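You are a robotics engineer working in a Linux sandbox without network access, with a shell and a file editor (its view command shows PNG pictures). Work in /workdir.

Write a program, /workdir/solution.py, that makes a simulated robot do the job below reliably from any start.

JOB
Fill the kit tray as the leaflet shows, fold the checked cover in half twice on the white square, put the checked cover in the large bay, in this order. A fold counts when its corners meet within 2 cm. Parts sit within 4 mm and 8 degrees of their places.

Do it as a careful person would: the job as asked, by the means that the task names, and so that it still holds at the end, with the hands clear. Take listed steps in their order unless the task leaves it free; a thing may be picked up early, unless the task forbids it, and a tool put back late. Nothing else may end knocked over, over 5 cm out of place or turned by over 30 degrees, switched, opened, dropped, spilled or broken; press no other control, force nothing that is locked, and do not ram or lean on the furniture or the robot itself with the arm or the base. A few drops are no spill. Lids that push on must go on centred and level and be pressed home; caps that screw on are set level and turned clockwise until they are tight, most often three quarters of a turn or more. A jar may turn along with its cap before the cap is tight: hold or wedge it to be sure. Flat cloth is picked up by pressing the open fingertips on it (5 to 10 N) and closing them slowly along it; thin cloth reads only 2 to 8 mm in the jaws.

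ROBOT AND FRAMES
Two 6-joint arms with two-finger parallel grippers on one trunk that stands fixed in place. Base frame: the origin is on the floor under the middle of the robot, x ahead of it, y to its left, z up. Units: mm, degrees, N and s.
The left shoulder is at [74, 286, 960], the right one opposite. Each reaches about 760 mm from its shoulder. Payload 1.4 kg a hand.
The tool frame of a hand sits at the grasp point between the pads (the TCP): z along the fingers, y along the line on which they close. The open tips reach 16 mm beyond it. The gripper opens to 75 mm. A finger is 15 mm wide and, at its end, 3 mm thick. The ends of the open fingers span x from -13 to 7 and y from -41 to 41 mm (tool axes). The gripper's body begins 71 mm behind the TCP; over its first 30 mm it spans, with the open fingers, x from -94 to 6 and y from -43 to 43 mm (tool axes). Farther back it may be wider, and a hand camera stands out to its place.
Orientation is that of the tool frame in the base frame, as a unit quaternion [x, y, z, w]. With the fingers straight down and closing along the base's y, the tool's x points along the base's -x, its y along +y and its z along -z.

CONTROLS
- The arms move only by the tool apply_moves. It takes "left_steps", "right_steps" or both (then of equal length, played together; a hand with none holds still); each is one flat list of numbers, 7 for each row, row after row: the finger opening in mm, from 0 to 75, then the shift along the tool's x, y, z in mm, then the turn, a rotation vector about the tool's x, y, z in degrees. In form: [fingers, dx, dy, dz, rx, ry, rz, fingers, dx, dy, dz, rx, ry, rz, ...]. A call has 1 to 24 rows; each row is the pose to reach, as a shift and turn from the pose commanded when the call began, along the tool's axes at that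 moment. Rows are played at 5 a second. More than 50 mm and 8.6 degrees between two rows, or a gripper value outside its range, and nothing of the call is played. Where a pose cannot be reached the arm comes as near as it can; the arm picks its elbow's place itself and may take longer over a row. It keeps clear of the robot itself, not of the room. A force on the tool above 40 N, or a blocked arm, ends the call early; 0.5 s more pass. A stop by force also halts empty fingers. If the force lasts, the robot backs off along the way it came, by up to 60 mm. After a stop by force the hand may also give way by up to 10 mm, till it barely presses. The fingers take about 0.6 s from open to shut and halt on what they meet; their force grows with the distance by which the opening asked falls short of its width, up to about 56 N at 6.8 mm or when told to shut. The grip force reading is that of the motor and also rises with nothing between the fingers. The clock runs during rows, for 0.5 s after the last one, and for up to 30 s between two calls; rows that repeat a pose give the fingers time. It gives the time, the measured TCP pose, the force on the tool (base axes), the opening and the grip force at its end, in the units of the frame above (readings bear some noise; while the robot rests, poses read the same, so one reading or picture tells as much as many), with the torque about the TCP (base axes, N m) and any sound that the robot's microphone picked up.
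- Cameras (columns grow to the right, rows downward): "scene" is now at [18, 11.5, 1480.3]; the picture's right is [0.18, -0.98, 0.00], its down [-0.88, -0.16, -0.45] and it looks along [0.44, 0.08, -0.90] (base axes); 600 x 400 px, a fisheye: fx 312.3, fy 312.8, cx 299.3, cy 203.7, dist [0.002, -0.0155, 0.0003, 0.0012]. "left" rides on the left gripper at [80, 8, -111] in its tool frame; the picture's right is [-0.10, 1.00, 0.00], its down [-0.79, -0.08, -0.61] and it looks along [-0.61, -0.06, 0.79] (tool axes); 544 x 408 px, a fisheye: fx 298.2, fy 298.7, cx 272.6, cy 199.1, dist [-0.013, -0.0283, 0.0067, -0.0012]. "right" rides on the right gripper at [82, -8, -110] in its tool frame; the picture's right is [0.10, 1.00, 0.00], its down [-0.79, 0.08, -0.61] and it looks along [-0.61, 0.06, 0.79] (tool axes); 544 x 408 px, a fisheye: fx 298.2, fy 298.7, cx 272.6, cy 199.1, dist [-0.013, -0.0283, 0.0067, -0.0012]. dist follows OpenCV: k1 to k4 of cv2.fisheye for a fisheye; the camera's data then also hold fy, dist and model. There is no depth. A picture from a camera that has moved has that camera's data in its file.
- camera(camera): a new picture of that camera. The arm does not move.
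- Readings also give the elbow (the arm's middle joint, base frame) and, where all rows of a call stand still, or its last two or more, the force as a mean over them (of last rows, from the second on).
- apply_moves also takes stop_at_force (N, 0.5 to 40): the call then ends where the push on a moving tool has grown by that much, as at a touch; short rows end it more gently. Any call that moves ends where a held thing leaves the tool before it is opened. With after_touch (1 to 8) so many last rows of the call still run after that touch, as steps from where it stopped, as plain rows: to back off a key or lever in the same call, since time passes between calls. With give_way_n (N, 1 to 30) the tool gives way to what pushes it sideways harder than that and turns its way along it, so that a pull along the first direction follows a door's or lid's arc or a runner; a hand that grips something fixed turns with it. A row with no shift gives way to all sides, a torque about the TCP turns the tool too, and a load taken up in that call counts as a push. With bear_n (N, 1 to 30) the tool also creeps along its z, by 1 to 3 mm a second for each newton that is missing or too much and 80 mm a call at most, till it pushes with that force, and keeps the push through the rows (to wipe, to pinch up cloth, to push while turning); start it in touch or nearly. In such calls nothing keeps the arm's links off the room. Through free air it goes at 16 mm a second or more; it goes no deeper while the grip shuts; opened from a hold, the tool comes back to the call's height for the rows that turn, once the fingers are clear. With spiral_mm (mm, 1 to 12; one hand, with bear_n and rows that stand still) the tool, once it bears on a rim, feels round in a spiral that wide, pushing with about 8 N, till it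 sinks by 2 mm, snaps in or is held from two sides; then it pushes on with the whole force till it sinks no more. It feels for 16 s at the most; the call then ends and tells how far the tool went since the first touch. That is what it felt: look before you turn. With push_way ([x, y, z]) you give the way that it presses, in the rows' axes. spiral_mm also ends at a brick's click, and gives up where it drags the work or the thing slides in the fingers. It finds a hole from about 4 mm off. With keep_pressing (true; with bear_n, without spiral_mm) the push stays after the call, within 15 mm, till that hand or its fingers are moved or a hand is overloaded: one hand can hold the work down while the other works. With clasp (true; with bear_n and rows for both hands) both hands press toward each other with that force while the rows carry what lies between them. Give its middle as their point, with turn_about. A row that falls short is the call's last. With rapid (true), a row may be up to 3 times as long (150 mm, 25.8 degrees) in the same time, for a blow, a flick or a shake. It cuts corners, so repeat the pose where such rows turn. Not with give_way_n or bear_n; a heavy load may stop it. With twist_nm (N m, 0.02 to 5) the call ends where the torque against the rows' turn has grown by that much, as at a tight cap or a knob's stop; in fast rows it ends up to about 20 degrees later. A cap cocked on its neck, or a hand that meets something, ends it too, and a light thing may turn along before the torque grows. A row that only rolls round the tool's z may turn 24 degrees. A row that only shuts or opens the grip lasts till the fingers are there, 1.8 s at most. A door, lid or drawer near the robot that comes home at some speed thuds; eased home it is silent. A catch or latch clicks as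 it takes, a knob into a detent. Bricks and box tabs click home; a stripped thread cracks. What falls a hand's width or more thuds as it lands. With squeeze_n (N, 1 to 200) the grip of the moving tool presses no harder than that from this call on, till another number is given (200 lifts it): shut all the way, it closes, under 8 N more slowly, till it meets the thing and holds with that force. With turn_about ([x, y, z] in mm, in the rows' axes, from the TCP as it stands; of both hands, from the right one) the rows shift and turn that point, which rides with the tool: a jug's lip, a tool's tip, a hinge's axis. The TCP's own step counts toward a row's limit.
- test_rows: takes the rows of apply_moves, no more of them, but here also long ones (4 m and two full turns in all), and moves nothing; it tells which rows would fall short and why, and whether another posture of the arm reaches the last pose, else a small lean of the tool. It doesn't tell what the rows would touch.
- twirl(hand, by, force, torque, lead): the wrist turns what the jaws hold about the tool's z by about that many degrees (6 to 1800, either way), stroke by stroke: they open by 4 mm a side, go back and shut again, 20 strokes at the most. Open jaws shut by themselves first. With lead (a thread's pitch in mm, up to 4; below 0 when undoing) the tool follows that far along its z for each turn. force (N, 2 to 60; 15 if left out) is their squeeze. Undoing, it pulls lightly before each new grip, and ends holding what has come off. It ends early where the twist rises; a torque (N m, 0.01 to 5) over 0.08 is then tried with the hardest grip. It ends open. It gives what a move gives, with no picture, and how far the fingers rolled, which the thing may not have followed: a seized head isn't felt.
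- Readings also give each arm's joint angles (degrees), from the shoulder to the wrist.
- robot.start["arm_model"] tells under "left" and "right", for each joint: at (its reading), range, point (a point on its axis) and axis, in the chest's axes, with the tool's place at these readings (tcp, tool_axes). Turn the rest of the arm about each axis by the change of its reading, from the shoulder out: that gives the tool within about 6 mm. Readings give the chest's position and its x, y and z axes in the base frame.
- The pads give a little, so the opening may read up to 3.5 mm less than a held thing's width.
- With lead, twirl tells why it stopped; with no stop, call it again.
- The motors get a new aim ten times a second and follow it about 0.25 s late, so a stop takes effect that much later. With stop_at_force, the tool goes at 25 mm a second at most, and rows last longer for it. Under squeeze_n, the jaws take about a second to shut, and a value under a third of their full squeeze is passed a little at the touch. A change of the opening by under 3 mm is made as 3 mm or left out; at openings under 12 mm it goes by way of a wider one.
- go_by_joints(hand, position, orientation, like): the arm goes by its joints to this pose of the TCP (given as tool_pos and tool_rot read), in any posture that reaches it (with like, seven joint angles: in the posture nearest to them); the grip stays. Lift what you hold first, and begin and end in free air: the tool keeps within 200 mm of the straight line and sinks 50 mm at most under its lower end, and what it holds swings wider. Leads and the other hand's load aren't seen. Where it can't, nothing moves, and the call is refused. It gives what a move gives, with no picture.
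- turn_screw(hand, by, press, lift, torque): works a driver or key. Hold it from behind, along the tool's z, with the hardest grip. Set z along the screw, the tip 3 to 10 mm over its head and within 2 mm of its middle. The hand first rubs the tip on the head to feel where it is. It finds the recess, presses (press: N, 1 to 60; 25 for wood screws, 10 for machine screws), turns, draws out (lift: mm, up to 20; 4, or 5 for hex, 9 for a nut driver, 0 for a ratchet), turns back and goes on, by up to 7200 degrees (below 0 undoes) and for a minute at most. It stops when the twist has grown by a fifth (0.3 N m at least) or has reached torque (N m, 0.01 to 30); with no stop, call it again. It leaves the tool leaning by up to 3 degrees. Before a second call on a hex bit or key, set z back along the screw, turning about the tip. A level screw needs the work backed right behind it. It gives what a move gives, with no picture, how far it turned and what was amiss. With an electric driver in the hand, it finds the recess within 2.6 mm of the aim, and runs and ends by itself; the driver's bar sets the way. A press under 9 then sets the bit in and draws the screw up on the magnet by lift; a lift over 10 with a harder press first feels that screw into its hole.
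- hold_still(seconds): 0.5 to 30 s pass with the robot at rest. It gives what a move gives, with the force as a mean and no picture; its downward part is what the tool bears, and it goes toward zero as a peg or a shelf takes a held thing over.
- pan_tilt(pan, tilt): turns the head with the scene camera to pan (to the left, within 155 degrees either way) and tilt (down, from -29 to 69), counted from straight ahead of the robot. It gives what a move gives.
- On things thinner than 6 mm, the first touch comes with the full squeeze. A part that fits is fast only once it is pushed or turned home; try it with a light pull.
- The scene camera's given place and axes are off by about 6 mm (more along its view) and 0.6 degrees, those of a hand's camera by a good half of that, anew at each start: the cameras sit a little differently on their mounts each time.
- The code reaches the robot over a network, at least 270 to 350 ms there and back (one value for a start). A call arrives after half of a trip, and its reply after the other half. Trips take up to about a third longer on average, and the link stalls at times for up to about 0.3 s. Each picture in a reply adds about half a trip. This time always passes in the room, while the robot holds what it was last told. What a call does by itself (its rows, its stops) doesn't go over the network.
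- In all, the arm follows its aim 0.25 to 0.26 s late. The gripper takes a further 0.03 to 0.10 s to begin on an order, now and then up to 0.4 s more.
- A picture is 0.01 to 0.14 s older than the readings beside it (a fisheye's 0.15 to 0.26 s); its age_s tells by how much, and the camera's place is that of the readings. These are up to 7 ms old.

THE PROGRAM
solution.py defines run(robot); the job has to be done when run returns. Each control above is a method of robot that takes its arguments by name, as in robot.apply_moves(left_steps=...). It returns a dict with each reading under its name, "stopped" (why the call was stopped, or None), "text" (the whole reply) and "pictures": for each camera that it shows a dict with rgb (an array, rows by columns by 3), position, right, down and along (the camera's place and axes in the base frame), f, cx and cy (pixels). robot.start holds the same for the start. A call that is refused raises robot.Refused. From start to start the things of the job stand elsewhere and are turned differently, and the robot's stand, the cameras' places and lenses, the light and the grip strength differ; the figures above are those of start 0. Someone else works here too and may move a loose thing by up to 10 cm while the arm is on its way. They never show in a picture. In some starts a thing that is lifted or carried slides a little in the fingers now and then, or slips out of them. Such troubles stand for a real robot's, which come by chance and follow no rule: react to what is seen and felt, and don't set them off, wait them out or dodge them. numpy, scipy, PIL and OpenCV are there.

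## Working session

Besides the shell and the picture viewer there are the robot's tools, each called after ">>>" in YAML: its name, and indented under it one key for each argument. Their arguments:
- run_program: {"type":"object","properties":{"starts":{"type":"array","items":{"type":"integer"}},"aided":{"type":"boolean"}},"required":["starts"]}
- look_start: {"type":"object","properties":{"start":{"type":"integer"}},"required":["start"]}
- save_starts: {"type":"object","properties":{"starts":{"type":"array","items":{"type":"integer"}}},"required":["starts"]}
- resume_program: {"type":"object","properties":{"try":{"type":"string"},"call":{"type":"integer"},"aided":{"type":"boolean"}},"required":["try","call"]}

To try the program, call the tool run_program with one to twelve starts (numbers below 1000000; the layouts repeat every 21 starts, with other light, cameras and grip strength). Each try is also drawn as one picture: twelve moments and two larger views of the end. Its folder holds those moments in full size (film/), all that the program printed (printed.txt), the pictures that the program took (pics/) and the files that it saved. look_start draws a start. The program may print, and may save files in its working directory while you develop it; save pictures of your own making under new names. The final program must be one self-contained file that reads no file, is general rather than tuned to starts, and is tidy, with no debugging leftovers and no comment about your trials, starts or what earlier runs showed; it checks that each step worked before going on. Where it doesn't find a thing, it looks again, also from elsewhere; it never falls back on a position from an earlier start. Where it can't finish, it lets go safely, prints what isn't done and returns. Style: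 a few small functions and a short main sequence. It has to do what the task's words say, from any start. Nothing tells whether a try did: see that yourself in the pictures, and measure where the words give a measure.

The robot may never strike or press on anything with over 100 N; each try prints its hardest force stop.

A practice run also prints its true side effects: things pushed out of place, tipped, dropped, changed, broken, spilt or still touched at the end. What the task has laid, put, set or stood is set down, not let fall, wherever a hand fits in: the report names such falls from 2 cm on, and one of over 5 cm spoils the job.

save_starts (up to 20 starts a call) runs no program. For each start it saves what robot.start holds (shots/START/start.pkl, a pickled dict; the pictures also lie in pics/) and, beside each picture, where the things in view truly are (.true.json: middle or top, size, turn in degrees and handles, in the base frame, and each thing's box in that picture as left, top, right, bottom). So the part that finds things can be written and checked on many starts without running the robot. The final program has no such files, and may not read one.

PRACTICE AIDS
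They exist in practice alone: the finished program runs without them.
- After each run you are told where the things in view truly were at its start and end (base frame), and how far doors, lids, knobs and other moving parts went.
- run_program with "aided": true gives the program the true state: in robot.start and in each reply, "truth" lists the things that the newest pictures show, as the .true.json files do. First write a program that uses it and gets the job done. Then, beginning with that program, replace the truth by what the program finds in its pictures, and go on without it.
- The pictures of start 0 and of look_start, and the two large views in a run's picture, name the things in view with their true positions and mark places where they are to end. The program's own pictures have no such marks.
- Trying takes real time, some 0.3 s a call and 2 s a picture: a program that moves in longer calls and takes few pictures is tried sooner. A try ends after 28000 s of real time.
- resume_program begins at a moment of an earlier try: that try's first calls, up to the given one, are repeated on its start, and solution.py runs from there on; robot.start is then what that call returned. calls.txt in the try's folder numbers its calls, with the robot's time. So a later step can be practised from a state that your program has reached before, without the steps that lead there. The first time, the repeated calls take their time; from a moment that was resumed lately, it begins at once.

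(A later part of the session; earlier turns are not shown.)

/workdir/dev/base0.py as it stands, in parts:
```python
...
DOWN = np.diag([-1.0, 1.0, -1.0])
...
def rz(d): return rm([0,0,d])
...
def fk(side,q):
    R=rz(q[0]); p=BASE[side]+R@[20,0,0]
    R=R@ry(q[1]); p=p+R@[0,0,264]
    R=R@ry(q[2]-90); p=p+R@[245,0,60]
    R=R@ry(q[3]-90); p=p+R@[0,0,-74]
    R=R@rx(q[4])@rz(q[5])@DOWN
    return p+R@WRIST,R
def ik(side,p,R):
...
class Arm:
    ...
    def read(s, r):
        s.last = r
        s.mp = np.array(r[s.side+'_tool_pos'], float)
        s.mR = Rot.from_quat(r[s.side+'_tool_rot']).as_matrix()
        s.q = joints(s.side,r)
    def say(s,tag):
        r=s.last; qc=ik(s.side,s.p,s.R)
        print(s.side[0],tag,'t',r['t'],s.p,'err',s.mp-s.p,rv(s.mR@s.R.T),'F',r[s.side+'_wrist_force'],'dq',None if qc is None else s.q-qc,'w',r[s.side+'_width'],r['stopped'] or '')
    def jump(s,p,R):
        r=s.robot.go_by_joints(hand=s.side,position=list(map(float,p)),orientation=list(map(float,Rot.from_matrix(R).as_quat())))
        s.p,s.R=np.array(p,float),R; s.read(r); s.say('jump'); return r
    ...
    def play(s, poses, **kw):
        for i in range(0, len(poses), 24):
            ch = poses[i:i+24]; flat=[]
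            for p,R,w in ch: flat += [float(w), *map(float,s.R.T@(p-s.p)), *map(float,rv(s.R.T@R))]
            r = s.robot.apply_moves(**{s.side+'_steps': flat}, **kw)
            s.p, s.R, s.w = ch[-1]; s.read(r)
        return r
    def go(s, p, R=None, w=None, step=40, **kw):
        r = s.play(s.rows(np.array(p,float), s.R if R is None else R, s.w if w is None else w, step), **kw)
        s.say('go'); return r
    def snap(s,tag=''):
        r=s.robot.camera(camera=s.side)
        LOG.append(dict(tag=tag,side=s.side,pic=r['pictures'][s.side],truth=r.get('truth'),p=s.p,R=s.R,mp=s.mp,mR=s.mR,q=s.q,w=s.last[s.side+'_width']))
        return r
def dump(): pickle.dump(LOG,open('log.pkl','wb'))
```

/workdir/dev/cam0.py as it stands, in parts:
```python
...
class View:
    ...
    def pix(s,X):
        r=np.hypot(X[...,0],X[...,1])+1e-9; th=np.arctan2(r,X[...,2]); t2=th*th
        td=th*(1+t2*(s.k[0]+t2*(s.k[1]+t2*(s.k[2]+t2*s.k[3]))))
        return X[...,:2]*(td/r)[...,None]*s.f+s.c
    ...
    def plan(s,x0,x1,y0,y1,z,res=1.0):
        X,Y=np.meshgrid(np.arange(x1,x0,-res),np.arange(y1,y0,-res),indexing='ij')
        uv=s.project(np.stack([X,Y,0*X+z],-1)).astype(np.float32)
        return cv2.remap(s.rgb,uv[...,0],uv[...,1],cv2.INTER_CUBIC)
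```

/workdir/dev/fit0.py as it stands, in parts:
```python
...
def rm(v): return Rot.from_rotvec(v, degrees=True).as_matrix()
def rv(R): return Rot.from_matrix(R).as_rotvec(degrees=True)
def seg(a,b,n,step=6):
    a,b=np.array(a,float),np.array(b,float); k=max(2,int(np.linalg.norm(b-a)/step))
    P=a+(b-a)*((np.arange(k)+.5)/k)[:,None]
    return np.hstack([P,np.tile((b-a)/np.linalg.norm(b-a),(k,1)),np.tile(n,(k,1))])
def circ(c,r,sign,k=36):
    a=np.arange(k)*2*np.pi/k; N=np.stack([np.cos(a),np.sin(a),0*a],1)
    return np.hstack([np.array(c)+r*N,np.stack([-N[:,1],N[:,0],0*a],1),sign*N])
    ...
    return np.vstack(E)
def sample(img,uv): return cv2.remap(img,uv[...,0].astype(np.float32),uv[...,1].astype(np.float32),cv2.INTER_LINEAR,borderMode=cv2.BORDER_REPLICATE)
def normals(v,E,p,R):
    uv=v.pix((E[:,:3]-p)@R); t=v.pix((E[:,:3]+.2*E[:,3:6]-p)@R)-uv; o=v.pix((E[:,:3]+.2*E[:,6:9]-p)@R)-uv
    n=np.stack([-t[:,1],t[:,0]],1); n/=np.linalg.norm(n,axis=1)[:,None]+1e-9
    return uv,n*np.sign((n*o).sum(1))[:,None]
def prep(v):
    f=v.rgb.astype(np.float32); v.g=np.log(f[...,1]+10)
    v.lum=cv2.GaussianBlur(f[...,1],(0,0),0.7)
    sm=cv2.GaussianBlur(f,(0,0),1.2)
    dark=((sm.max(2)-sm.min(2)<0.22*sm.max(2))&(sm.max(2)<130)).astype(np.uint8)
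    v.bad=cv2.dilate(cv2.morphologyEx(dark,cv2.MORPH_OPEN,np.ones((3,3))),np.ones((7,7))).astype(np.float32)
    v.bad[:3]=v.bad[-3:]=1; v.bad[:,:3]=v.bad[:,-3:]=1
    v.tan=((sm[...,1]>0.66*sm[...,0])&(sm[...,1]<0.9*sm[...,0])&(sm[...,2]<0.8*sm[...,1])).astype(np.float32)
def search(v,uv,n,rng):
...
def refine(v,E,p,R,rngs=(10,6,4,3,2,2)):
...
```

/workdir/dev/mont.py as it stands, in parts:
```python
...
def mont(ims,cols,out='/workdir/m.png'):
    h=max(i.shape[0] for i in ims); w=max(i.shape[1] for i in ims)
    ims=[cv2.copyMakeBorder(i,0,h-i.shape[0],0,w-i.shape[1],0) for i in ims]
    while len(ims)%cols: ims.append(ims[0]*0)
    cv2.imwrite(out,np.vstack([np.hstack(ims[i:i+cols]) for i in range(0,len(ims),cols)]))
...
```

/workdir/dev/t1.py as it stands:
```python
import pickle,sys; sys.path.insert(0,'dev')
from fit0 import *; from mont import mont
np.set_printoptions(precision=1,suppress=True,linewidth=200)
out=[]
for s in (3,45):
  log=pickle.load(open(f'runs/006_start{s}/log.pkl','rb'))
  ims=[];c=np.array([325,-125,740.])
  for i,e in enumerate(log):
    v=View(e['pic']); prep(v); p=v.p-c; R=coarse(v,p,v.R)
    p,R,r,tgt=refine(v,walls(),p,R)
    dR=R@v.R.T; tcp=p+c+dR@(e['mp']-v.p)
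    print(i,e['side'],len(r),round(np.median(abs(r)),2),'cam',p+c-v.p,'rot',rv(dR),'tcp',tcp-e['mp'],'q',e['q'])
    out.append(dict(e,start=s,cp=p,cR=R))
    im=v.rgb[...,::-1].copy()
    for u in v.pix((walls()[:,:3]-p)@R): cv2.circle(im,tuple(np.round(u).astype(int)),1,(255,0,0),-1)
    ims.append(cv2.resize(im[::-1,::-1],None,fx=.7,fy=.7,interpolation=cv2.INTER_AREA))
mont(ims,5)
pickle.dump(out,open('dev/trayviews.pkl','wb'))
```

View /workdir/m.png

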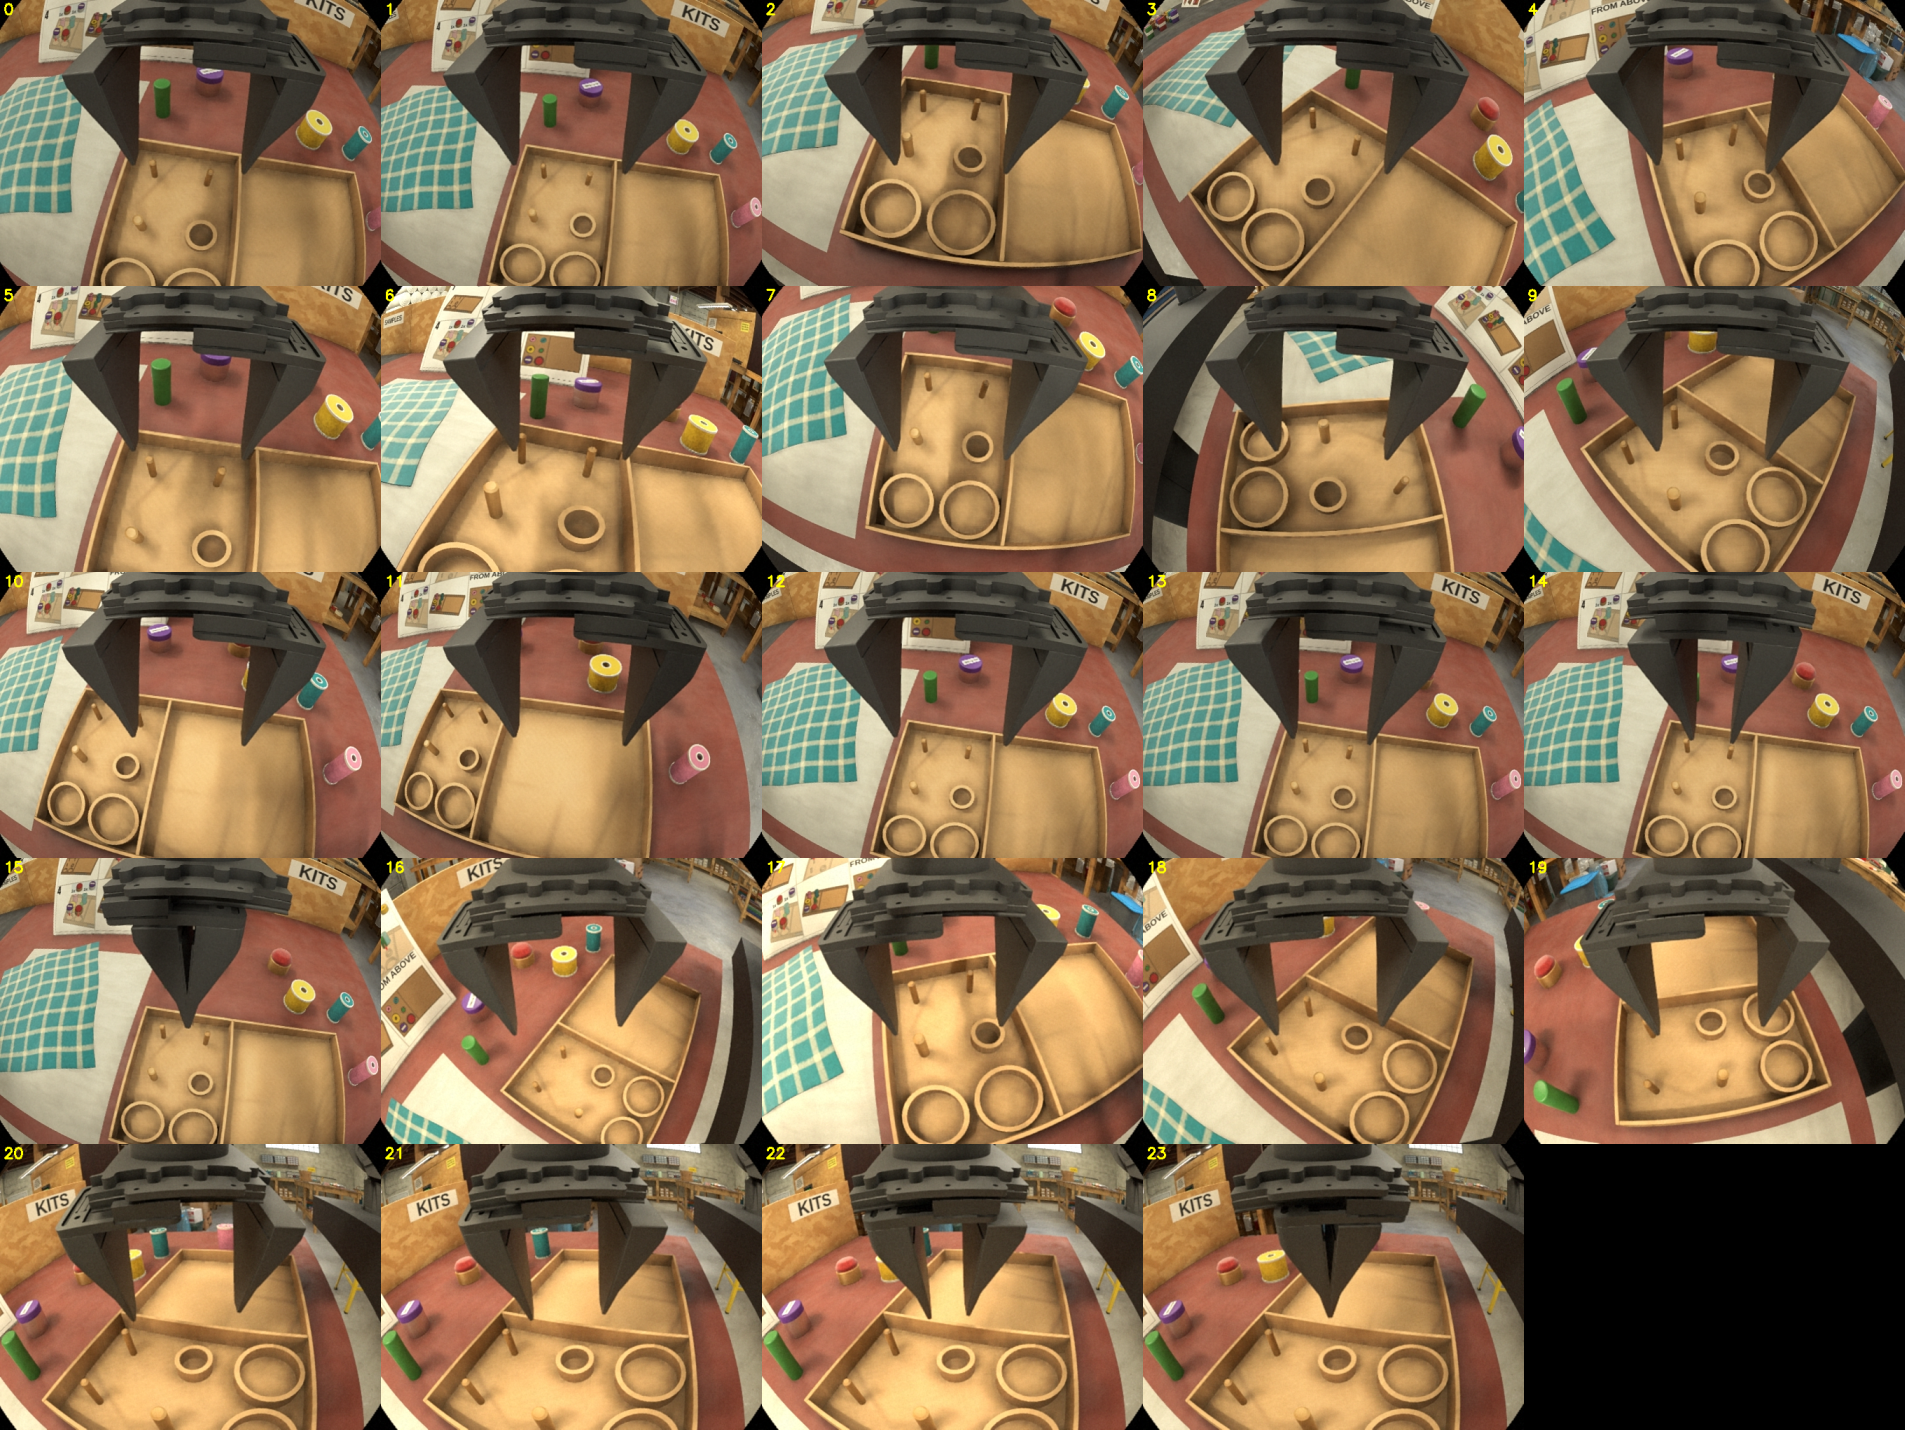

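```bash
cd /workdir; python3 - <<'E'
s=open('dev/fit0.py').read()
s=s.replace("def sample(img,uv): return cv2.remap(img,uv[...,0].astype(np.float32),uv[...,1].astype(np.float32),cv2.INTER_LINEAR,borderMode=cv2.BORDER_REPLICATE)",
"def sample(img,uv):\n    m=uv.astype(np.float32).reshape(len(uv),-1,2)\n    return cv2.remap(img,m,None,cv2.INTER_LINEAR,borderMode=cv2.BORDER_REPLICATE).reshape(uv.shape[:-1]+img.shape[2:])")
open('dev/fit0.py','w').write(s)
E
python3 dev/t1.py
```

```text
0 right 207 0.28 cam [ 5.6 -9.8  8. ] rot [-3.4  1.4  2.8] tcp [  2.6 -12.6   5.8] q [ 39.1  40.8  77.3  62.3  -0.  -39.1]
1 right 227 0.27 cam [ 8.2 -7.9  6.1] rot [-3.8  1.3  2.6] tcp [  5.4 -11.7   3.9] q [ 41.6  34.1  77.8  68.   -0.  -41.2]
2 right 172 0.66 cam [10.8 -7.2 21.2] rot [-0.1  1.8  2.9] tcp [ 6.7 -3.5 18.8] q [ 45.4  33.8  98.4  49.3   0.1 -45.1]
3 right 192 0.29 cam [ 9.7 -3.9  9.6] rot [-3.9  1.   2.5] tcp [ 5.6 -8.6  5.3] q [ 40.8  33.8  95.3  50.1  -0.  -11.2]
4 right 182 0.56 cam [-11.6 -11.8   7. ] rot [-2.9 -4.9  1.9] tcp [ -1.3 -14.6  15.6] q [ 42.8  37.1  89.7  52.4  -0.  -72.4]
5 right 157 0.43 cam [ 16.9 -35.1  31.1] rot [1.2 7.2 5.8] tcp [  1.  -25.1  22. ] q [ 37.2  47.8  72.9  58.2  -0.1 -37.5]
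6 right 159 0.37 cam [ 13.8 -52.7  35.6] rot [-0.4  8.7  8.6] tcp [ -0.7 -36.7  18.5] q [ 45.8  29.9 107.   26.8 -17.  -42.6]
7 right 292 0.37 cam [ 8.4 -3.5  7.4] rot [-3.2  1.4  3. ] tcp [ 5.  -8.9  6.2] q [ 39.   49.2  74.6  70.9  11.5 -37.9]
8 right 127 0.53 cam [14.  -3.8  9. ] rot [-3.7  1.1  2.2] tcp [  8.9 -11.1   4.2] q [48.8 40.8 86.6 54.2  0.9 29.9]
9 right 194 0.51 cam [ 9.3 -8.7  5.9] rot [-2.3  3.9  2.6] tcp [  4.6 -11.2   5.5] q [ 39.8  31.6 101.8  48.2   0.7 -98.4]
10 right 208 0.34 cam [ 7.8 -3.9  7.3] rot [-3.2  2.1  2.7] tcp [ 3.4 -6.8  4.3] q [ 30.   23.6 102.1  55.5   0.5 -30.6]
11 right 235 0.34 cam [ 7.8 -4.2  8.9] rot [-2.7  2.7  2.8] tcp [ 2.2 -5.9  5.2] q [ 20.9  18.1 107.8  55.5   0.4 -21.7]
12 right 231 0.25 cam [ 8.8 -6.3  6.5] rot [-3.8  1.4  2.5] tcp [  5.7 -10.3   4. ] q [ 41.1  31.6  79.5  68.    0.6 -40.6]
13 right 225 0.25 cam [ 9.  -6.2  6.5] rot [-3.8  1.4  2.4] tcp [  5.8 -10.3   3.9] q [ 41.1  31.6  79.4  68.    0.6 -40.6]
14 right 226 0.26 cam [ 8.2 -7.3  6.8] rot [-3.7  1.3  2.5] tcp [  5.2 -11.    4.4] q [ 41.2  31.6  79.4  68.    0.6 -40.6]
15 right 228 0.24 cam [ 8.5 -6.5  6.5] rot [-3.8  1.4  2.5] tcp [  5.4 -10.5   4. ] q [ 41.2  31.6  79.3  68.    0.6 -40.6]
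16 left 274 0.19 cam [ 4.5 -1.3 12.7] rot [ 1.4 -1.1 -5.6] tcp [ 0.1 -3.5 12.1] q [-47.8  52.4  43.5  83.   -0.4   2. ]
17 left 132 0.41 cam [-5.2  3.8 -9. ] rot [-1.5 -1.5 -5.5] tcp [-3.5 -6.7 -6.6] q [-46.7  47.7  75.3  58.9  -0.4  45.7]
18 left 269 0.35 cam [ 5.2  1.5 12.2] rot [ 1.3 -1.4 -5.2] tcp [ 2.  -0.8 12.1] q [-49.8  47.8  70.3  60.7  -0.4   5.8]
19 left 200 0.66 cam [-1.8 -0.8 13.5] rot [ 0.  -3.4 -5.1] tcp [-2.3 -0.1 13. ] q [-54.   47.7  72.5  60.4  -0.4 -34.9]
20 left 250 0.37 cam [ 7.4  0.9 14. ] rot [ 2.5 -1.9 -4.8] tcp [ 0.8  0.1 10.9] q [-53.7  35.3  96.3  25.4  -2.5  -6.5]
21 left 244 0.31 cam [ 4.   0.4 13.1] rot [ 2.6 -2.7 -4.6] tcp [-1.2 -0.2 10.5] q [-53.6  35.3  96.4  25.4  -2.6  -6.6]
22 left 237 0.34 cam [ 4.3  0.5 13.2] rot [ 2.7 -2.6 -4.6] tcp [-1.  -0.1 10.4] q [-53.6  35.3  96.4  25.4  -2.6  -6.5]
23 left 234 0.4 cam [ 5.7  0.8 13.6] rot [ 2.6 -2.4 -4.7] tcp [-0.2  0.1 10.7] q [-53.6  35.2  96.5  25.3  -2.6  -6.5]
0 right 201 0.25 cam [10.4 -6.2  9.3] rot [-3.2  1.4  3.2] tcp [ 7.2 -8.2  7. ] q [ 39.1  40.9  77.7  62.1  -0.  -39.2]
1 right 223 0.15 cam [12.2 -5.8  7.9] rot [-3.6  1.3  2.9] tcp [ 9.2 -8.7  5.6] q [ 41.4  34.2  77.2  68.3   0.1 -41.1]
2 right 236 0.53 cam [  8.7 -36.2  19.7] rot [ 1.8 -0.3  3.2] tcp [  8.7 -28.2  20.4] q [ 45.1  33.8  97.9  49.9   0.1 -44.9]
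3 right 194 0.21 cam [12.8  0.2 11.3] rot [-3.8  1.2  2.9] tcp [ 8.1 -3.9  7. ] q [ 40.8  33.9  95.4  50.2  -0.  -11.2]
4 right 209 0.52 cam [13.3  8.1  3.5] rot [-5.   2.   2.9] tcp [11.2  2.1  3.9] q [ 42.7  36.9  90.   52.4   0.1 -72.2]
5 right 153 0.37 cam [ 18.3 -25.8  27.9] rot [0.2 5.9 5.4] tcp [  5.3 -18.3  20.2] q [ 36.9  47.5  73.1  58.3  -0.  -37.3]
6 right 164 0.22 cam [ 15.2 -39.8  32.8] rot [-1.4  7.3  7.4] tcp [  3.2 -27.4  18.3] q [ 45.7  30.2 106.6  27.3 -16.6 -42.3]
7 right 275 0.3 cam [12.7 -1.6  7.7] rot [-2.9  1.4  3.3] tcp [ 9.1 -6.2  6.5] q [ 39.   49.1  74.7  70.9  11.5 -37.9]
8 right 99 0.4 cam [ -2.3 -18.9   2.1] rot [ 1.8 -1.7 -0.3] tcp [  1.5 -15.5   4.8] q [49.  40.7 86.5 54.3  0.8 29.7]
9 right 178 0.25 cam [17.9  6.7  5.1] rot [-3.4  5.4  3.4] tcp [11.3  2.5  5.2] q [ 39.9  31.6 101.8  48.5   0.7 -98.7]
10 right 205 0.16 cam [12.2 -2.1  9.5] rot [-3.   2.2  3.1] tcp [ 7.5 -4.1  6.3] q [ 30.   23.7 102.1  55.5   0.5 -30.6]
11 right 220 0.21 cam [12.4 -1.6 10.9] rot [-2.4  2.8  3.1] tcp [ 6.4 -2.5  6.9] q [ 20.6  18.4 108.1  55.    0.3 -21.4]
12 right 227 0.15 cam [12.3 -5.5  8.7] rot [-3.5  1.4  2.9] tcp [ 9.1 -8.3  6.2] q [ 41.5  31.6  79.3  68.1   0.5 -40.9]
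13 right 217 0.12 cam [12.6 -5.4  8.6] rot [-3.6  1.5  2.9] tcp [ 9.3 -8.4  6. ] q [ 41.6  31.7  79.3  68.1   0.5 -40.9]
14 right 223 0.15 cam [12.8 -4.7  8.6] rot [-3.6  1.4  2.9] tcp [ 9.6 -7.8  6.2] q [ 41.6  31.7  79.2  68.4   0.5 -40.9]
15 right 225 0.14 cam [12.5 -4.8  8.7] rot [-3.6  1.4  2.9] tcp [ 9.3 -7.8  6.2] q [ 41.6  31.8  79.2  68.4   0.5 -40.9]
16 left 270 0.25 cam [ 3.2  1.1 12.7] rot [ 1.9 -1.8 -5.2] tcp [ 0.7  0.3 12. ] q [-47.8  52.9  43.1  83.2  -0.4   1.8]
17 left 152 0.33 cam [-16.9  -6.6  -3.2] rot [ 2.5 -5.3 -5.1] tcp [-7.5 -9.   4. ] q [-46.8  47.5  75.3  59.3  -0.4  45.7]
18 left 262 0.33 cam [ 5.6  4.  12.6] rot [ 1.9 -1.7 -4.9] tcp [ 3.5  3.2 12.1] q [-49.9  47.9  70.   61.1  -0.4   6. ]
19 left 116 0.19 cam [ 43.5 -11.1  -4.4] rot [ 2.9  8.9 -6.2] tcp [17.9 -3.2 -5. ] q [-54.   47.8  72.9  60.2  -0.4 -34.9]
20 left 237 0.42 cam [10.   2.6 14.8] rot [ 3.  -1.7 -4.2] tcp [ 4.4  3.  10.7] q [-53.7  35.5  96.6  25.3  -2.5  -6.6]
21 left 225 0.34 cam [ 4.8  2.2 13.4] rot [ 3.2 -3.  -4. ] tcp [ 1.2  2.8 10.1] q [-53.7  35.4  96.6  25.3  -2.5  -6.4]
22 left 148 0.56 cam [-4.1  3.7 -2.1] rot [ 0.8 -4.  -2.8] tcp [-4.4  2.1 -0. ] q [-53.6  35.4  96.7  25.3  -2.5  -6.4]
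23 left 205 0.36 cam [ 3.4  2.1 12.6] rot [ 3.2 -3.4 -4. ] tcp [0.3 2.7 9.7] q [-53.6  35.3  96.7  25.2  -2.5  -6.4]
```

```bash
cd /workdir; cat > dev/t2.py <<'E'
import pickle,sys; sys.path.insert(0,'dev')
from fit0 import *; from mont import mont
out=pickle.load(open('dev/trayviews.pkl','rb'))
ims=[]
for z in (36,20):
  for i in (24+7,24+12,24+10,24+16):
    e=out[i]; v=View(e['pic']); v.p=e['cp']; v.R=e['cR']
    im=v.plan(-110,110,10,170,z,0.33)[...,::-1].copy()
    for x in range(-100,101,20):
        cv2.line(im,(0,int((110-x)/.33)),(500,int((110-x)/.33)),(255,0,0),1); cv2.putText(im,str(x),(0,int((110-x)/.33)),0,.4,(255,255,255))
    for y in range(20,170,20):
        cv2.line(im,(int((170-y)/.33),0),(int((170-y)/.33),700),(255,0,0),1); cv2.putText(im,str(y),(int((170-y)/.33),10),0,.4,(255,255,255))
    ims.append(im)
mont(ims,4)
E
python3 dev/t2.py
```

```text
(no output)
```

View /workdir/m.png

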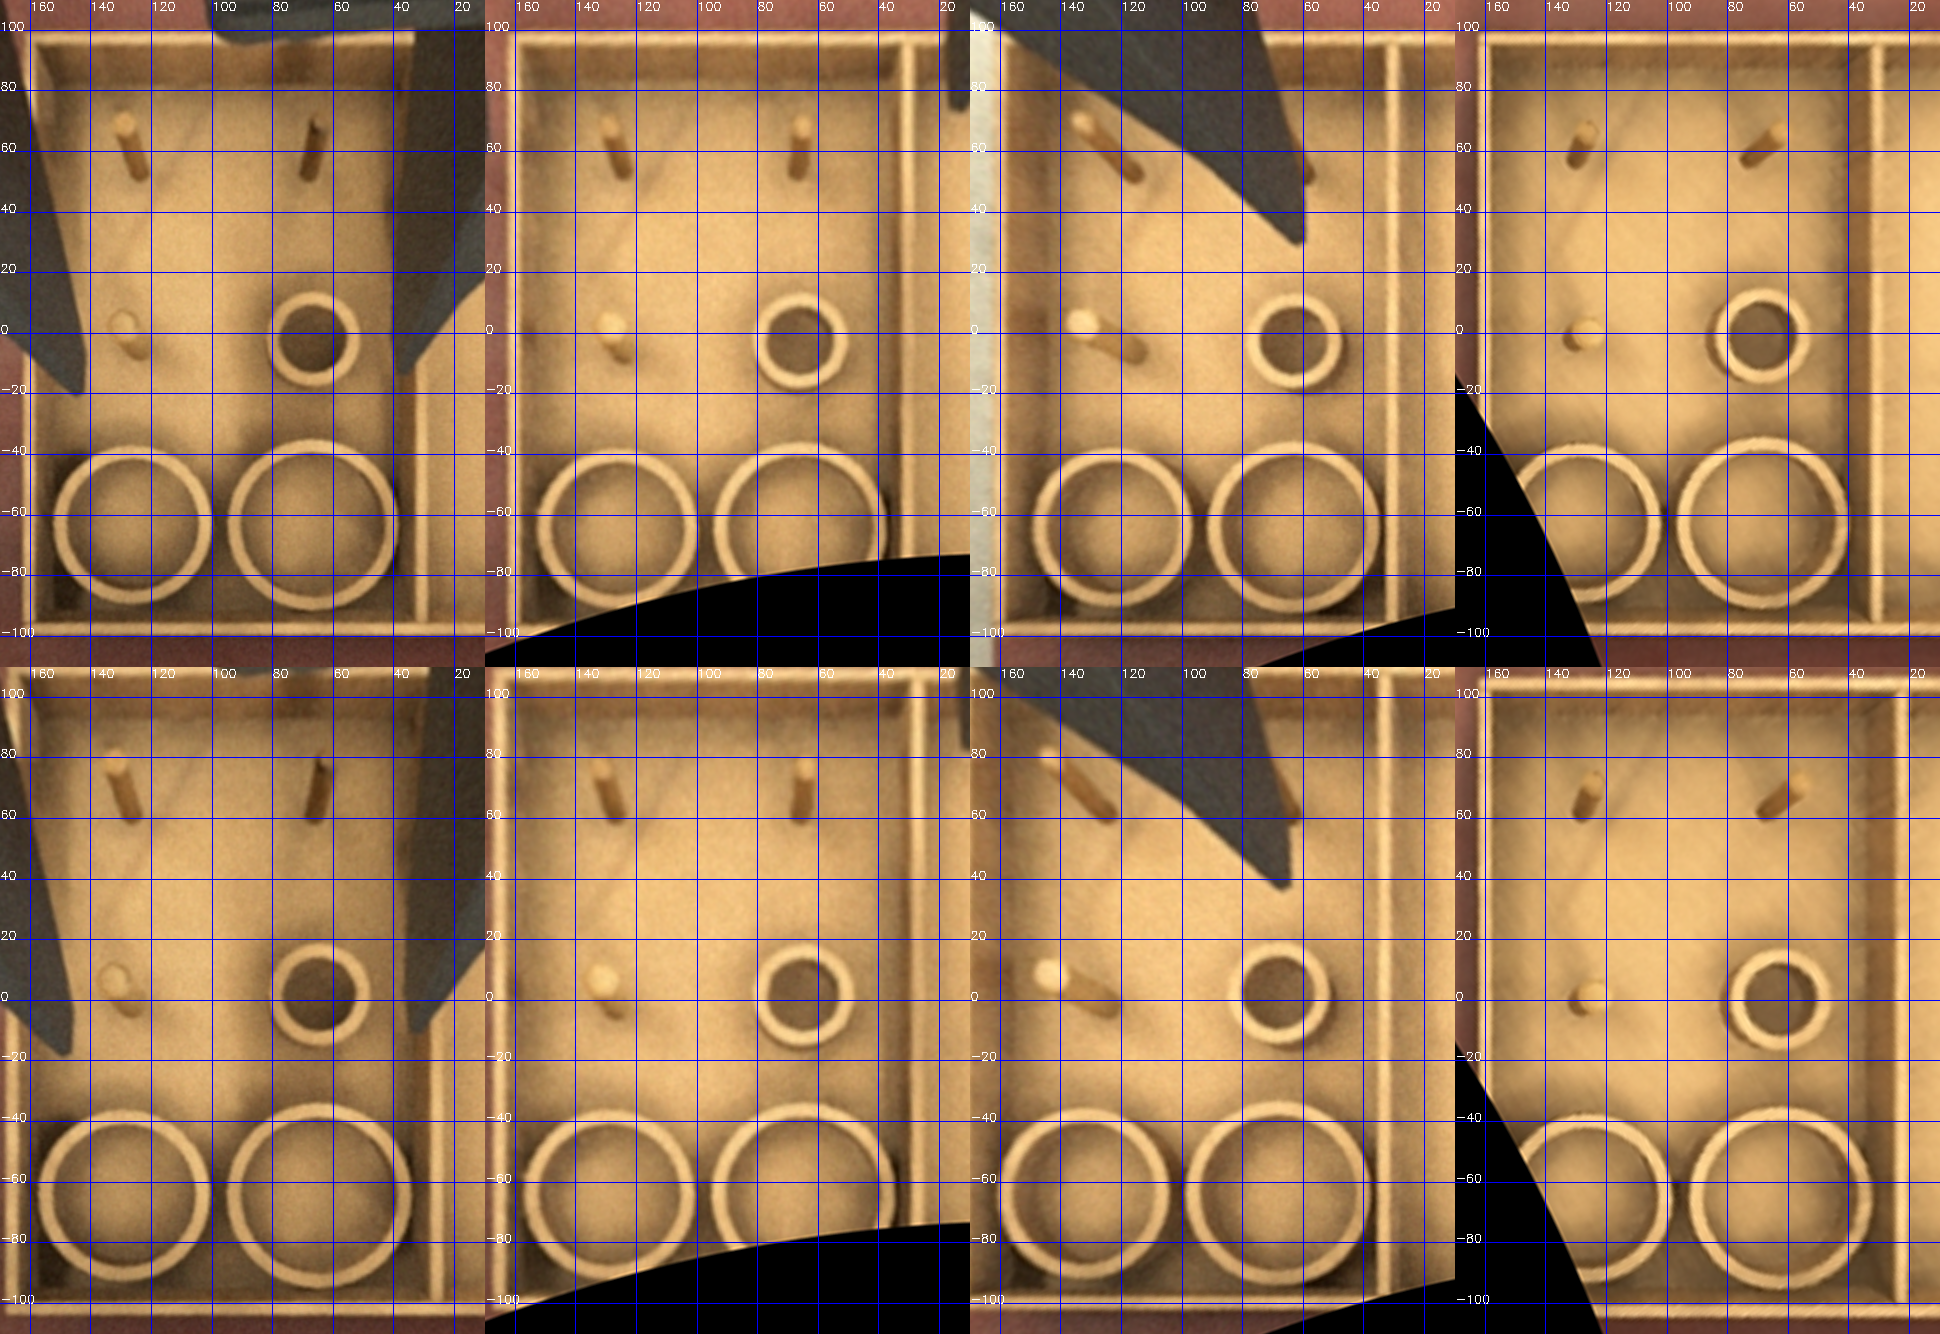

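```bash
cd /workdir; cat > dev/t3.py <<'E'
import pickle,sys; sys.path.insert(0,'dev')
from fit0 import *; from mont import mont
from scipy.optimize import least_squares
np.set_printoptions(precision=2,suppress=True,linewidth=200)
out=pickle.load(open('dev/trayviews.pkl','rb'))
def band(a,b,n,t):
    a,b,n=map(lambda v:np.array(v,float),(a,b,n))
    k=int(np.linalg.norm(b-a)/6+.37)
    return [seg(a+s*n*t/2,b+s*n*t/2,s*n) for s in (1,-1)]
def model(g):
    E=[];t,d,td=g[:3]
    for s in (1,-1):
        E+=band([s*97.5,-156,36],[s*97.5,156,36],[1,0,0],t)+band([-93,s*160.5,36],[93,s*160.5,36],[0,1,0],t)
    E+=band([-93,d,36],[93,d,36],[0,1,0],td)
    for x,y,z,ri,ro in g[3:].reshape(-1,5): E+=[circ([x,y,z],ri,-1),circ([x,y,z],ro,1)]
    return np.vstack(E)
g=np.array([4.5,30.5,4.5, 0,66,26,12,16, -64,66,26,25,29, -64,128,26,23,27.])
V=[]
ref={}
for i,e in enumerate(out):
    v=View(e['pic']); prep(v); V.append(v)
    r=out[(i//24)*24+(12 if e['side']=='right' else 18)]; rvw=View(r['pic']); c=np.array([325,-125,740.])
    best=None
    for p0,R0 in ((e['cp'],e['cR']),(v.p+r['cp']-rvw.p,r['cR']@rvw.R.T@v.R)):
        p,R,res,_=refine(v,model(g),p0,R0,(6,4,3,2,2)); sc=(abs(res)<.6).sum()
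        if best is None or sc>best[0]: best=(sc,p,R)
    v.cp,v.cR=best[1:]
for it in range(3):
    H=np.zeros((len(g),len(g))); b=np.zeros(len(g))
    for v in V:
        v.cp,v.cR,res,_=refine(v,model(g),v.cp,v.cR,(2,2)); v.sc=((abs(res)<.6).mean(),len(res))
        if v.sc[0]<.7: continue
        uv,n=normals(v,model(g),v.cp,v.cR); off,ok,m=search(v,uv,n,2); tgt=uv+n*off[:,None]
        f=lambda x:((v.pix((model(g+x[6:])[:,:3]-v.cp-x[:3])@(rm(x[3:6])@v.cR))-tgt)*n).sum(1)[ok]
        N=6+len(g); r=f(np.zeros(N)); J=np.stack([(f(e*.01)-r)/.01 for e in np.eye(N)],1); w=1/(1+(r/.5)**2)
        A=J.T@(J*w[:,None]); c=J.T@(w*r); K=A[6:,:6]@np.linalg.inv(A[:6,:6])
        H+=A[6:,6:]-K@A[:6,6:]; b+=c[6:]-K@c[:6]
    g=g-np.linalg.solve(H,b); print(g)
c=np.array([325,-125,740.])
for i,(e,v) in enumerate(zip(out,V)):
    e['cp'],e['cR'],e['sc']=v.cp,v.cR,v.sc
    dR=v.cR@v.R.T; tcp=v.cp+c+dR@(e['mp']-v.p)
    print(i%24,e['side'],np.round(v.sc,2),'rot',rv(dR),'tcp',tcp-e['mp'],'q',e['q'])
pickle.dump(out,open('dev/trayviews2.pkl','wb'))
E
python3 dev/t3.py
```

```text
[  4.42  30.88   4.17   0.01  65.76  27.75  11.53  16.03 -63.81  65.8   27.9   24.75  29.3  -63.86 127.7   27.83  22.6   27.16]
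[  4.36  31.03   4.05   0.01  65.76  28.25  11.46  16.04 -63.72  65.8   28.36  24.72  29.3  -63.75 127.61  28.37  22.54  27.15]
[  4.33  31.05   4.01   0.01  65.75  28.35  11.45  16.04 -63.7   65.78  28.47  24.71  29.3  -63.72 127.58  28.5   22.53  27.15]
0 right [  0.98 387.  ] rot [-3.95  1.73  2.47] tcp [  4.63 -10.99   3.75] q [ 39.1  40.8  77.3  62.3  -0.  -39.1]
1 right [  0.99 460.  ] rot [-4.01  1.48  2.44] tcp [  6.61 -10.9    2.92] q [ 41.6  34.1  77.8  68.   -0.  -41.2]
2 right [  0.95 533.  ] rot [-4.25  1.4   2.5 ] tcp [  7.29 -13.28   3.4 ] q [ 45.4  33.8  98.4  49.3   0.1 -45.1]
3 right [  0.96 454.  ] rot [-3.9   1.27  2.56] tcp [ 6.16 -8.43  5.36] q [ 40.8  33.8  95.3  50.1  -0.  -11.2]
4 right [  0.97 474.  ] rot [-4.03  1.37  2.41] tcp [  5.19 -12.45   2.19] q [ 42.8  37.1  89.7  52.4  -0.  -72.4]
5 right [  0.97 252.  ] rot [-3.69  1.5   2.65] tcp [ 3.52 -8.55  4.19] q [ 37.2  47.8  72.9  58.2  -0.1 -37.5]
6 right [  0.86 180.  ] rot [-0.3   9.03  8.83] tcp [ -0.3  -37.19  18.8 ] q [ 45.8  29.9 107.   26.8 -17.  -42.6]
7 right [  0.98 529.  ] rot [-3.28  1.35  3.  ] tcp [ 4.98 -8.64  5.92] q [ 39.   49.2  74.6  70.9  11.5 -37.9]
8 right [  0.97 389.  ] rot [-3.88  1.07  2.32] tcp [  8.83 -10.21   3.96] q [48.8 40.8 86.6 54.2  0.9 29.9]
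9 right [  0.98 460.  ] rot [-3.84  1.85  2.88] tcp [  0.36 -10.14   0.95] q [ 39.8  31.6 101.8  48.2   0.7 -98.4]
10 right [  0.99 480.  ] rot [-3.37  2.14  2.7 ] tcp [ 3.57 -6.16  4.45] q [ 30.   23.6 102.1  55.5   0.5 -30.6]
11 right [  0.97 499.  ] rot [-2.89  2.73  2.66] tcp [ 2.01 -4.95  5.75] q [ 20.9  18.1 107.8  55.5   0.4 -21.7]
12 right [  1. 468.] rot [-3.85  1.45  2.45] tcp [  6.15 -10.13   3.72] q [ 41.1  31.6  79.5  68.    0.6 -40.6]
13 right [  1. 464.] rot [-3.86  1.47  2.44] tcp [  6.13 -10.11   3.67] q [ 41.1  31.6  79.4  68.    0.6 -40.6]
14 right [  0.99 464.  ] rot [-3.88  1.49  2.44] tcp [  6.1  -10.28   3.6 ] q [ 41.2  31.6  79.4  68.    0.6 -40.6]
15 right [  0.99 467.  ] rot [-3.89  1.47  2.44] tcp [  5.82 -10.14   3.52] q [ 41.2  31.6  79.3  68.    0.6 -40.6]
16 left [  0.97 516.  ] rot [ 1.34 -1.44 -5.68] tcp [-0.83 -3.18 12.  ] q [-47.8  52.4  43.5  83.   -0.4   2. ]
17 left [  0.58 246.  ] rot [-1.44 -1.47 -5.69] tcp [-2.97 -6.56 -6.37] q [-46.7  47.7  75.3  58.9  -0.4  45.7]
18 left [  0.95 519.  ] rot [ 1.33 -1.49 -5.17] tcp [ 1.83 -0.86 12.04] q [-49.8  47.8  70.3  60.7  -0.4   5.8]
19 left [  0.89 417.  ] rot [ 1.48 -1.   -5.27] tcp [ 2.47 -1.31 12.56] q [-54.   47.7  72.5  60.4  -0.4 -34.9]
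20 left [  0.91 463.  ] rot [ 2.54 -2.79 -4.75] tcp [-1.12  0.41 10.18] q [-53.7  35.3  96.3  25.4  -2.5  -6.5]
21 left [  0.92 457.  ] rot [ 2.52 -2.82 -4.72] tcp [-1.1   0.43 10.19] q [-53.6  35.3  96.4  25.4  -2.6  -6.6]
22 left [  0.91 459.  ] rot [ 2.58 -2.79 -4.73] tcp [-1.08  0.43 10.09] q [-53.6  35.3  96.4  25.4  -2.6  -6.5]
23 left [  0.92 450.  ] rot [ 2.61 -2.77 -4.76] tcp [-1.02  0.51 10.32] q [-53.6  35.2  96.5  25.3  -2.6  -6.5]
0 right [  0.98 374.  ] rot [-3.59  1.68  2.98] tcp [ 8.67 -7.29  5.61] q [ 39.1  40.9  77.7  62.1  -0.  -39.2]
1 right [  0.99 437.  ] rot [-3.76  1.52  2.86] tcp [10.19 -8.1   4.82] q [ 41.4  34.2  77.2  68.3   0.1 -41.1]
2 right [  0.94 549.  ] rot [-3.97  1.46  2.9 ] tcp [ 10.87 -10.44   5.12] q [ 45.1  33.8  97.9  49.9   0.1 -44.9]
3 right [  0.95 459.  ] rot [-3.68  1.37  3.01] tcp [ 8.43 -4.07  7.1 ] q [ 40.8  33.9  95.4  50.2  -0.  -11.2]
4 right [  0.89 470.  ] rot [-3.79  1.26  2.82] tcp [  9.89 -11.79   4.17] q [ 42.7  36.9  90.   52.4   0.1 -72.2]
5 right [  0.98 246.  ] rot [-3.48  1.54  3.09] tcp [ 7.08 -6.12  6.43] q [ 36.9  47.5  73.1  58.3  -0.  -37.3]
6 right [  0.79 202.  ] rot [-1.16  7.55  7.77] tcp [  3.54 -28.03  18.45] q [ 45.7  30.2 106.6  27.3 -16.6 -42.3]
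7 right [  0.94 523.  ] rot [-2.91  1.36  3.37] tcp [ 8.91 -6.25  6.42] q [ 39.   49.1  74.7  70.9  11.5 -37.9]
8 right [  0.94 388.  ] rot [-3.76  1.    2.74] tcp [ 7.33 -5.74  6.19] q [49.  40.7 86.5 54.3  0.8 29.7]
9 right [  0.69 248.  ] rot [-3.42  5.52  3.4 ] tcp [11.52  1.92  5.13] q [ 39.9  31.6 101.8  48.5   0.7 -98.7]
10 right [  0.95 482.  ] rot [-3.07  2.17  3.1 ] tcp [ 7.46 -3.75  6.34] q [ 30.   23.7 102.1  55.5   0.5 -30.6]
11 right [  0.94 484.  ] rot [-2.58  2.8   3.06] tcp [ 6.11 -1.86  7.33] q [ 20.6  18.4 108.1  55.    0.3 -21.4]
12 right [  0.98 460.  ] rot [-3.66  1.49  2.89] tcp [ 9.79 -7.86  5.58] q [ 41.5  31.6  79.3  68.1   0.5 -40.9]
13 right [  0.98 452.  ] rot [-3.67  1.55  2.85] tcp [ 9.91 -8.1   5.55] q [ 41.6  31.7  79.3  68.1   0.5 -40.9]
14 right [  0.98 462.  ] rot [-3.63  1.45  2.88] tcp [10.05 -7.69  5.85] q [ 41.6  31.7  79.2  68.4   0.5 -40.9]
15 right [  0.98 459.  ] rot [-3.68  1.48  2.96] tcp [ 9.7  -7.61  5.81] q [ 41.6  31.8  79.2  68.4   0.5 -40.9]
16 left [  0.99 512.  ] rot [ 1.94 -1.64 -5.25] tcp [ 1.29  0.32 11.99] q [-47.8  52.9  43.1  83.2  -0.4   1.8]
17 left [  0.61 216.  ] rot [ 2.24 -6.   -5.44] tcp [-7.36 -7.73  2.14] q [-46.8  47.5  75.3  59.3  -0.4  45.7]
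18 left [  0.97 519.  ] rot [ 1.96 -1.67 -4.78] tcp [ 3.51  3.03 12.22] q [-49.9  47.9  70.   61.1  -0.4   6. ]
19 left [  0.97 391.  ] rot [ 1.78 -1.49 -4.82] tcp [ 6.59  0.22 12.68] q [-54.   47.8  72.9  60.2  -0.4 -34.9]
20 left [  0.93 447.  ] rot [ 2.96 -2.95 -4.18] tcp [1.8  3.55 9.72] q [-53.7  35.5  96.6  25.3  -2.5  -6.6]
21 left [  0.93 439.  ] rot [ 2.98 -2.94 -4.19] tcp [1.66 3.54 9.94] q [-53.7  35.4  96.6  25.3  -2.5  -6.4]
22 left [  0.94 432.  ] rot [ 2.99 -2.97 -4.19] tcp [1.59 3.44 9.9 ] q [-53.6  35.4  96.7  25.3  -2.5  -6.4]
23 left [  0.96 424.  ] rot [ 3.04 -2.95 -4.2 ] tcp [1.5  3.4  9.78] q [-53.6  35.3  96.7  25.2  -2.5  -6.4]
```

```bash
cd /workdir; cat > dev/t4.py <<'E'
import pickle,sys; sys.path.insert(0,'dev')
from fit0 import *; from base0 import fk,ik
from scipy.optimize import least_squares
np.set_printoptions(precision=2,suppress=True,linewidth=200)
out=pickle.load(open('dev/trayviews2.pkl','rb')); c=np.array([325,-125,740.])
for st in (3,45):
  for side in ('right','left'):
    D=[(i%24,e) for i,e in enumerate(out) if e['start']==st and e['side']==side and e['sc'][0]>.88 and i%24 not in (13,14,15,22,23,21)]
    for i,e in D:
        v=View(e['pic']); e['mt']=e['mR'].T@(v.p-e['mp']); e['mr']=e['mR'].T@v.R; e['qq']=ik(side,e['mp'],e['mR'])
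    print(st,side,D[0][1]['mt'],D[3][1]['mt'])
    def f(x):
        r=[]
        for i,e in D:
            q=e['qq']; 
            p,R=fk(side,q+x[:6])
            cp=p+R@(e['mt']+x[6:9]); cR=R@rm(x[9:12])@e['mr']
            r+=[*(cp-e['cp']-c),*(rv(cR@e['cR'].T)*4)]
        return np.r_[r,x[:6]/3*.5,x[6:9]/3*.5,x[9:12]/.35*.5]
    s=least_squares(f,np.zeros(12)); print(s.x)
    for (i,e),r in zip(D,s.fun[:-12].reshape(-1,6)): print('  ',i,r[:3],r[3:]/4)
E
python3 dev/t4.py
```

```text
3 right [  80.58   -7.59 -111.39] [  79.99   -7.95 -111.54]
[-0.47  2.52 -3.67  4.76 -1.86  2.89 -2.01  1.12 -3.85  0.22 -0.13 -0.04]
   0 [-0.95 -0.31 -0.84] [ 0.09 -0.12  0.09]
   1 [-2.23  0.04  1.05] [ 0.05 -0.04  0.09]
   2 [-1.38  3.71  0.11] [ 0.26 -0.16  0.09]
   3 [-0.49  0.08 -0.6 ] [ 0.03  0.1  -0.06]
   4 [-0.68  1.32 -0.69] [-0.02  0.08  0.09]
   5 [-0.22 -2.64 -2.18] [-0.19  0.18 -0.16]
   7 [ 0.94 -2.4  -2.38] [ 0.39  0.31 -0.11]
   8 [-3.49  3.18  0.48] [ 0.16 -0.17  0.27]
   9 [ 3.55 -0.19  0.45] [-0.   -0.03 -0.3 ]
   10 [ 0.78 -2.69  1.82] [-0.15  0.02 -0.12]
   11 [ 1.2  -3.7   1.88] [-0.21 -0.07 -0.08]
   12 [-1.73 -0.26  0.42] [-0.11 -0.04  0.05]
3 left [  80.65    8.02 -110.51] [  80.79    7.56 -110.73]
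[ -0.72   1.09  -2.     1.28   2.31  -4.61   0.49  -3.89 -11.04   0.45  -0.21   0.18]
   16 [ 0.62  2.02 -0.16] [0.14 0.14 0.21]
   18 [-0.12 -1.08 -0.23] [ 0.09  0.11 -0.3 ]
   19 [-0.93 -0.56  0.28] [-0.01 -0.11 -0.26]
   20 [ 0.03  0.08 -0.25] [-0.37  0.01  0.32]
45 right [  80.3   -7.5 -111.6] [  80.14   -7.84 -111.62]
[-0.73  2.23 -4.05  5.24 -1.85  3.43 -5.3   4.91 -2.78  0.11 -0.02 -0.18]
   0 [-0.5  -0.76 -0.54] [-0.02 -0.05 -0.03]
   1 [-1.99 -0.13  1.04] [ 0.04 -0.08  0.06]
   2 [-0.37  4.3   0.03] [ 0.27 -0.15  0.09]
   3 [-0.66  0.   -0.52] [-0.02  0.06 -0.09]
   4 [ 1.06  1.9  -0.38] [0.02 0.15 0.09]
   5 [ 0.68 -2.29 -2.2 ] [-0.16  0.14 -0.2 ]
   7 [ 1.03 -1.78 -1.77] [ 0.48  0.31 -0.15]
   8 [-3.4   1.75  0.41] [ 0.11 -0.07  0.24]
   10 [ 0.87 -2.05  1.45] [-0.19 -0.02 -0.12]
   11 [ 0.71 -3.82  1.55] [-0.27 -0.15 -0.07]
   12 [-1.54  0.11  0.52] [-0.06 -0.11  0.02]
45 left [  80.05    7.97 -110.48] [  80.17    8.22 -110.66]
[ -0.69   1.26  -2.15   1.42   2.5   -4.3    1.65  -1.29 -11.81   0.05  -0.08   0.1 ]
   16 [ 0.6   2.25 -0.14] [0.12 0.13 0.2 ]
   18 [ 0.06 -1.22 -0.4 ] [ 0.05  0.08 -0.27]
   19 [-1.04 -0.57  0.37] [ 0.04 -0.06 -0.31]
   20 [-0.1   0.06 -0.21] [-0.36  0.    0.35]
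```

```bash
cd /workdir; cat dev/base0.py > solution.py; cat >> solution.py <<'E'
def cloth(robot):
    r=robot.camera(camera='scene')
    for t in r['truth']:
        if t['name']=='checked cover': print({k:v for k,v in t.items() if k not in('name','corners')}); return np.array(t['own_corners'])
def run(robot):
    L, R = Arm(robot,'left'), Arm(robot,'right')
    L.jump([250,560,950], DOWN); R.jump([250,-520,1000], DOWN)
    robot.pan_tilt(pan=20,tilt=60)
    C=cloth(robot)
    o=np.argsort(C[:,1]); a=C[o[2:]].mean(0); b=C[o[:2]].mean(0)
    u=(b-a)/np.linalg.norm(b-a); yaw=np.degrees(np.arctan2(u[1],u[0]))+90
    Rr=rz(yaw)@DOWN
    g=a+u*15
    L.go([g[0],g[1],850],Rr,w=40); L.go([g[0],g[1],775]); L.snap()
    r=L.play([(L.p,L.R,40)]*8,bear_n=7); print(r['text']); L.say('bear'); L.snap()
    r=L.play([(L.p,L.R,w) for w in np.linspace(36,0,10)]+[(L.p,L.R,0)]*3,bear_n=7); print(r['text']); L.say('close'); L.snap()
    cloth(robot)
    off=L.mp-L.p
    p0=L.p.copy(); D=np.linalg.norm(b-a)-30
    for s,h in ((0.03,40),(0.2,90),(0.5,120),(0.8,80),(1,30)):
        L.go(p0+u*D*s+[0,0,h],step=15); L.snap(); cloth(robot)
    L.go(L.p,w=40); L.go(L.p+[0,0,80]); L.snap()
    L.jump([250,560,950], DOWN); cloth(robot)
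    dump()
E
```

```text
(no output)
```

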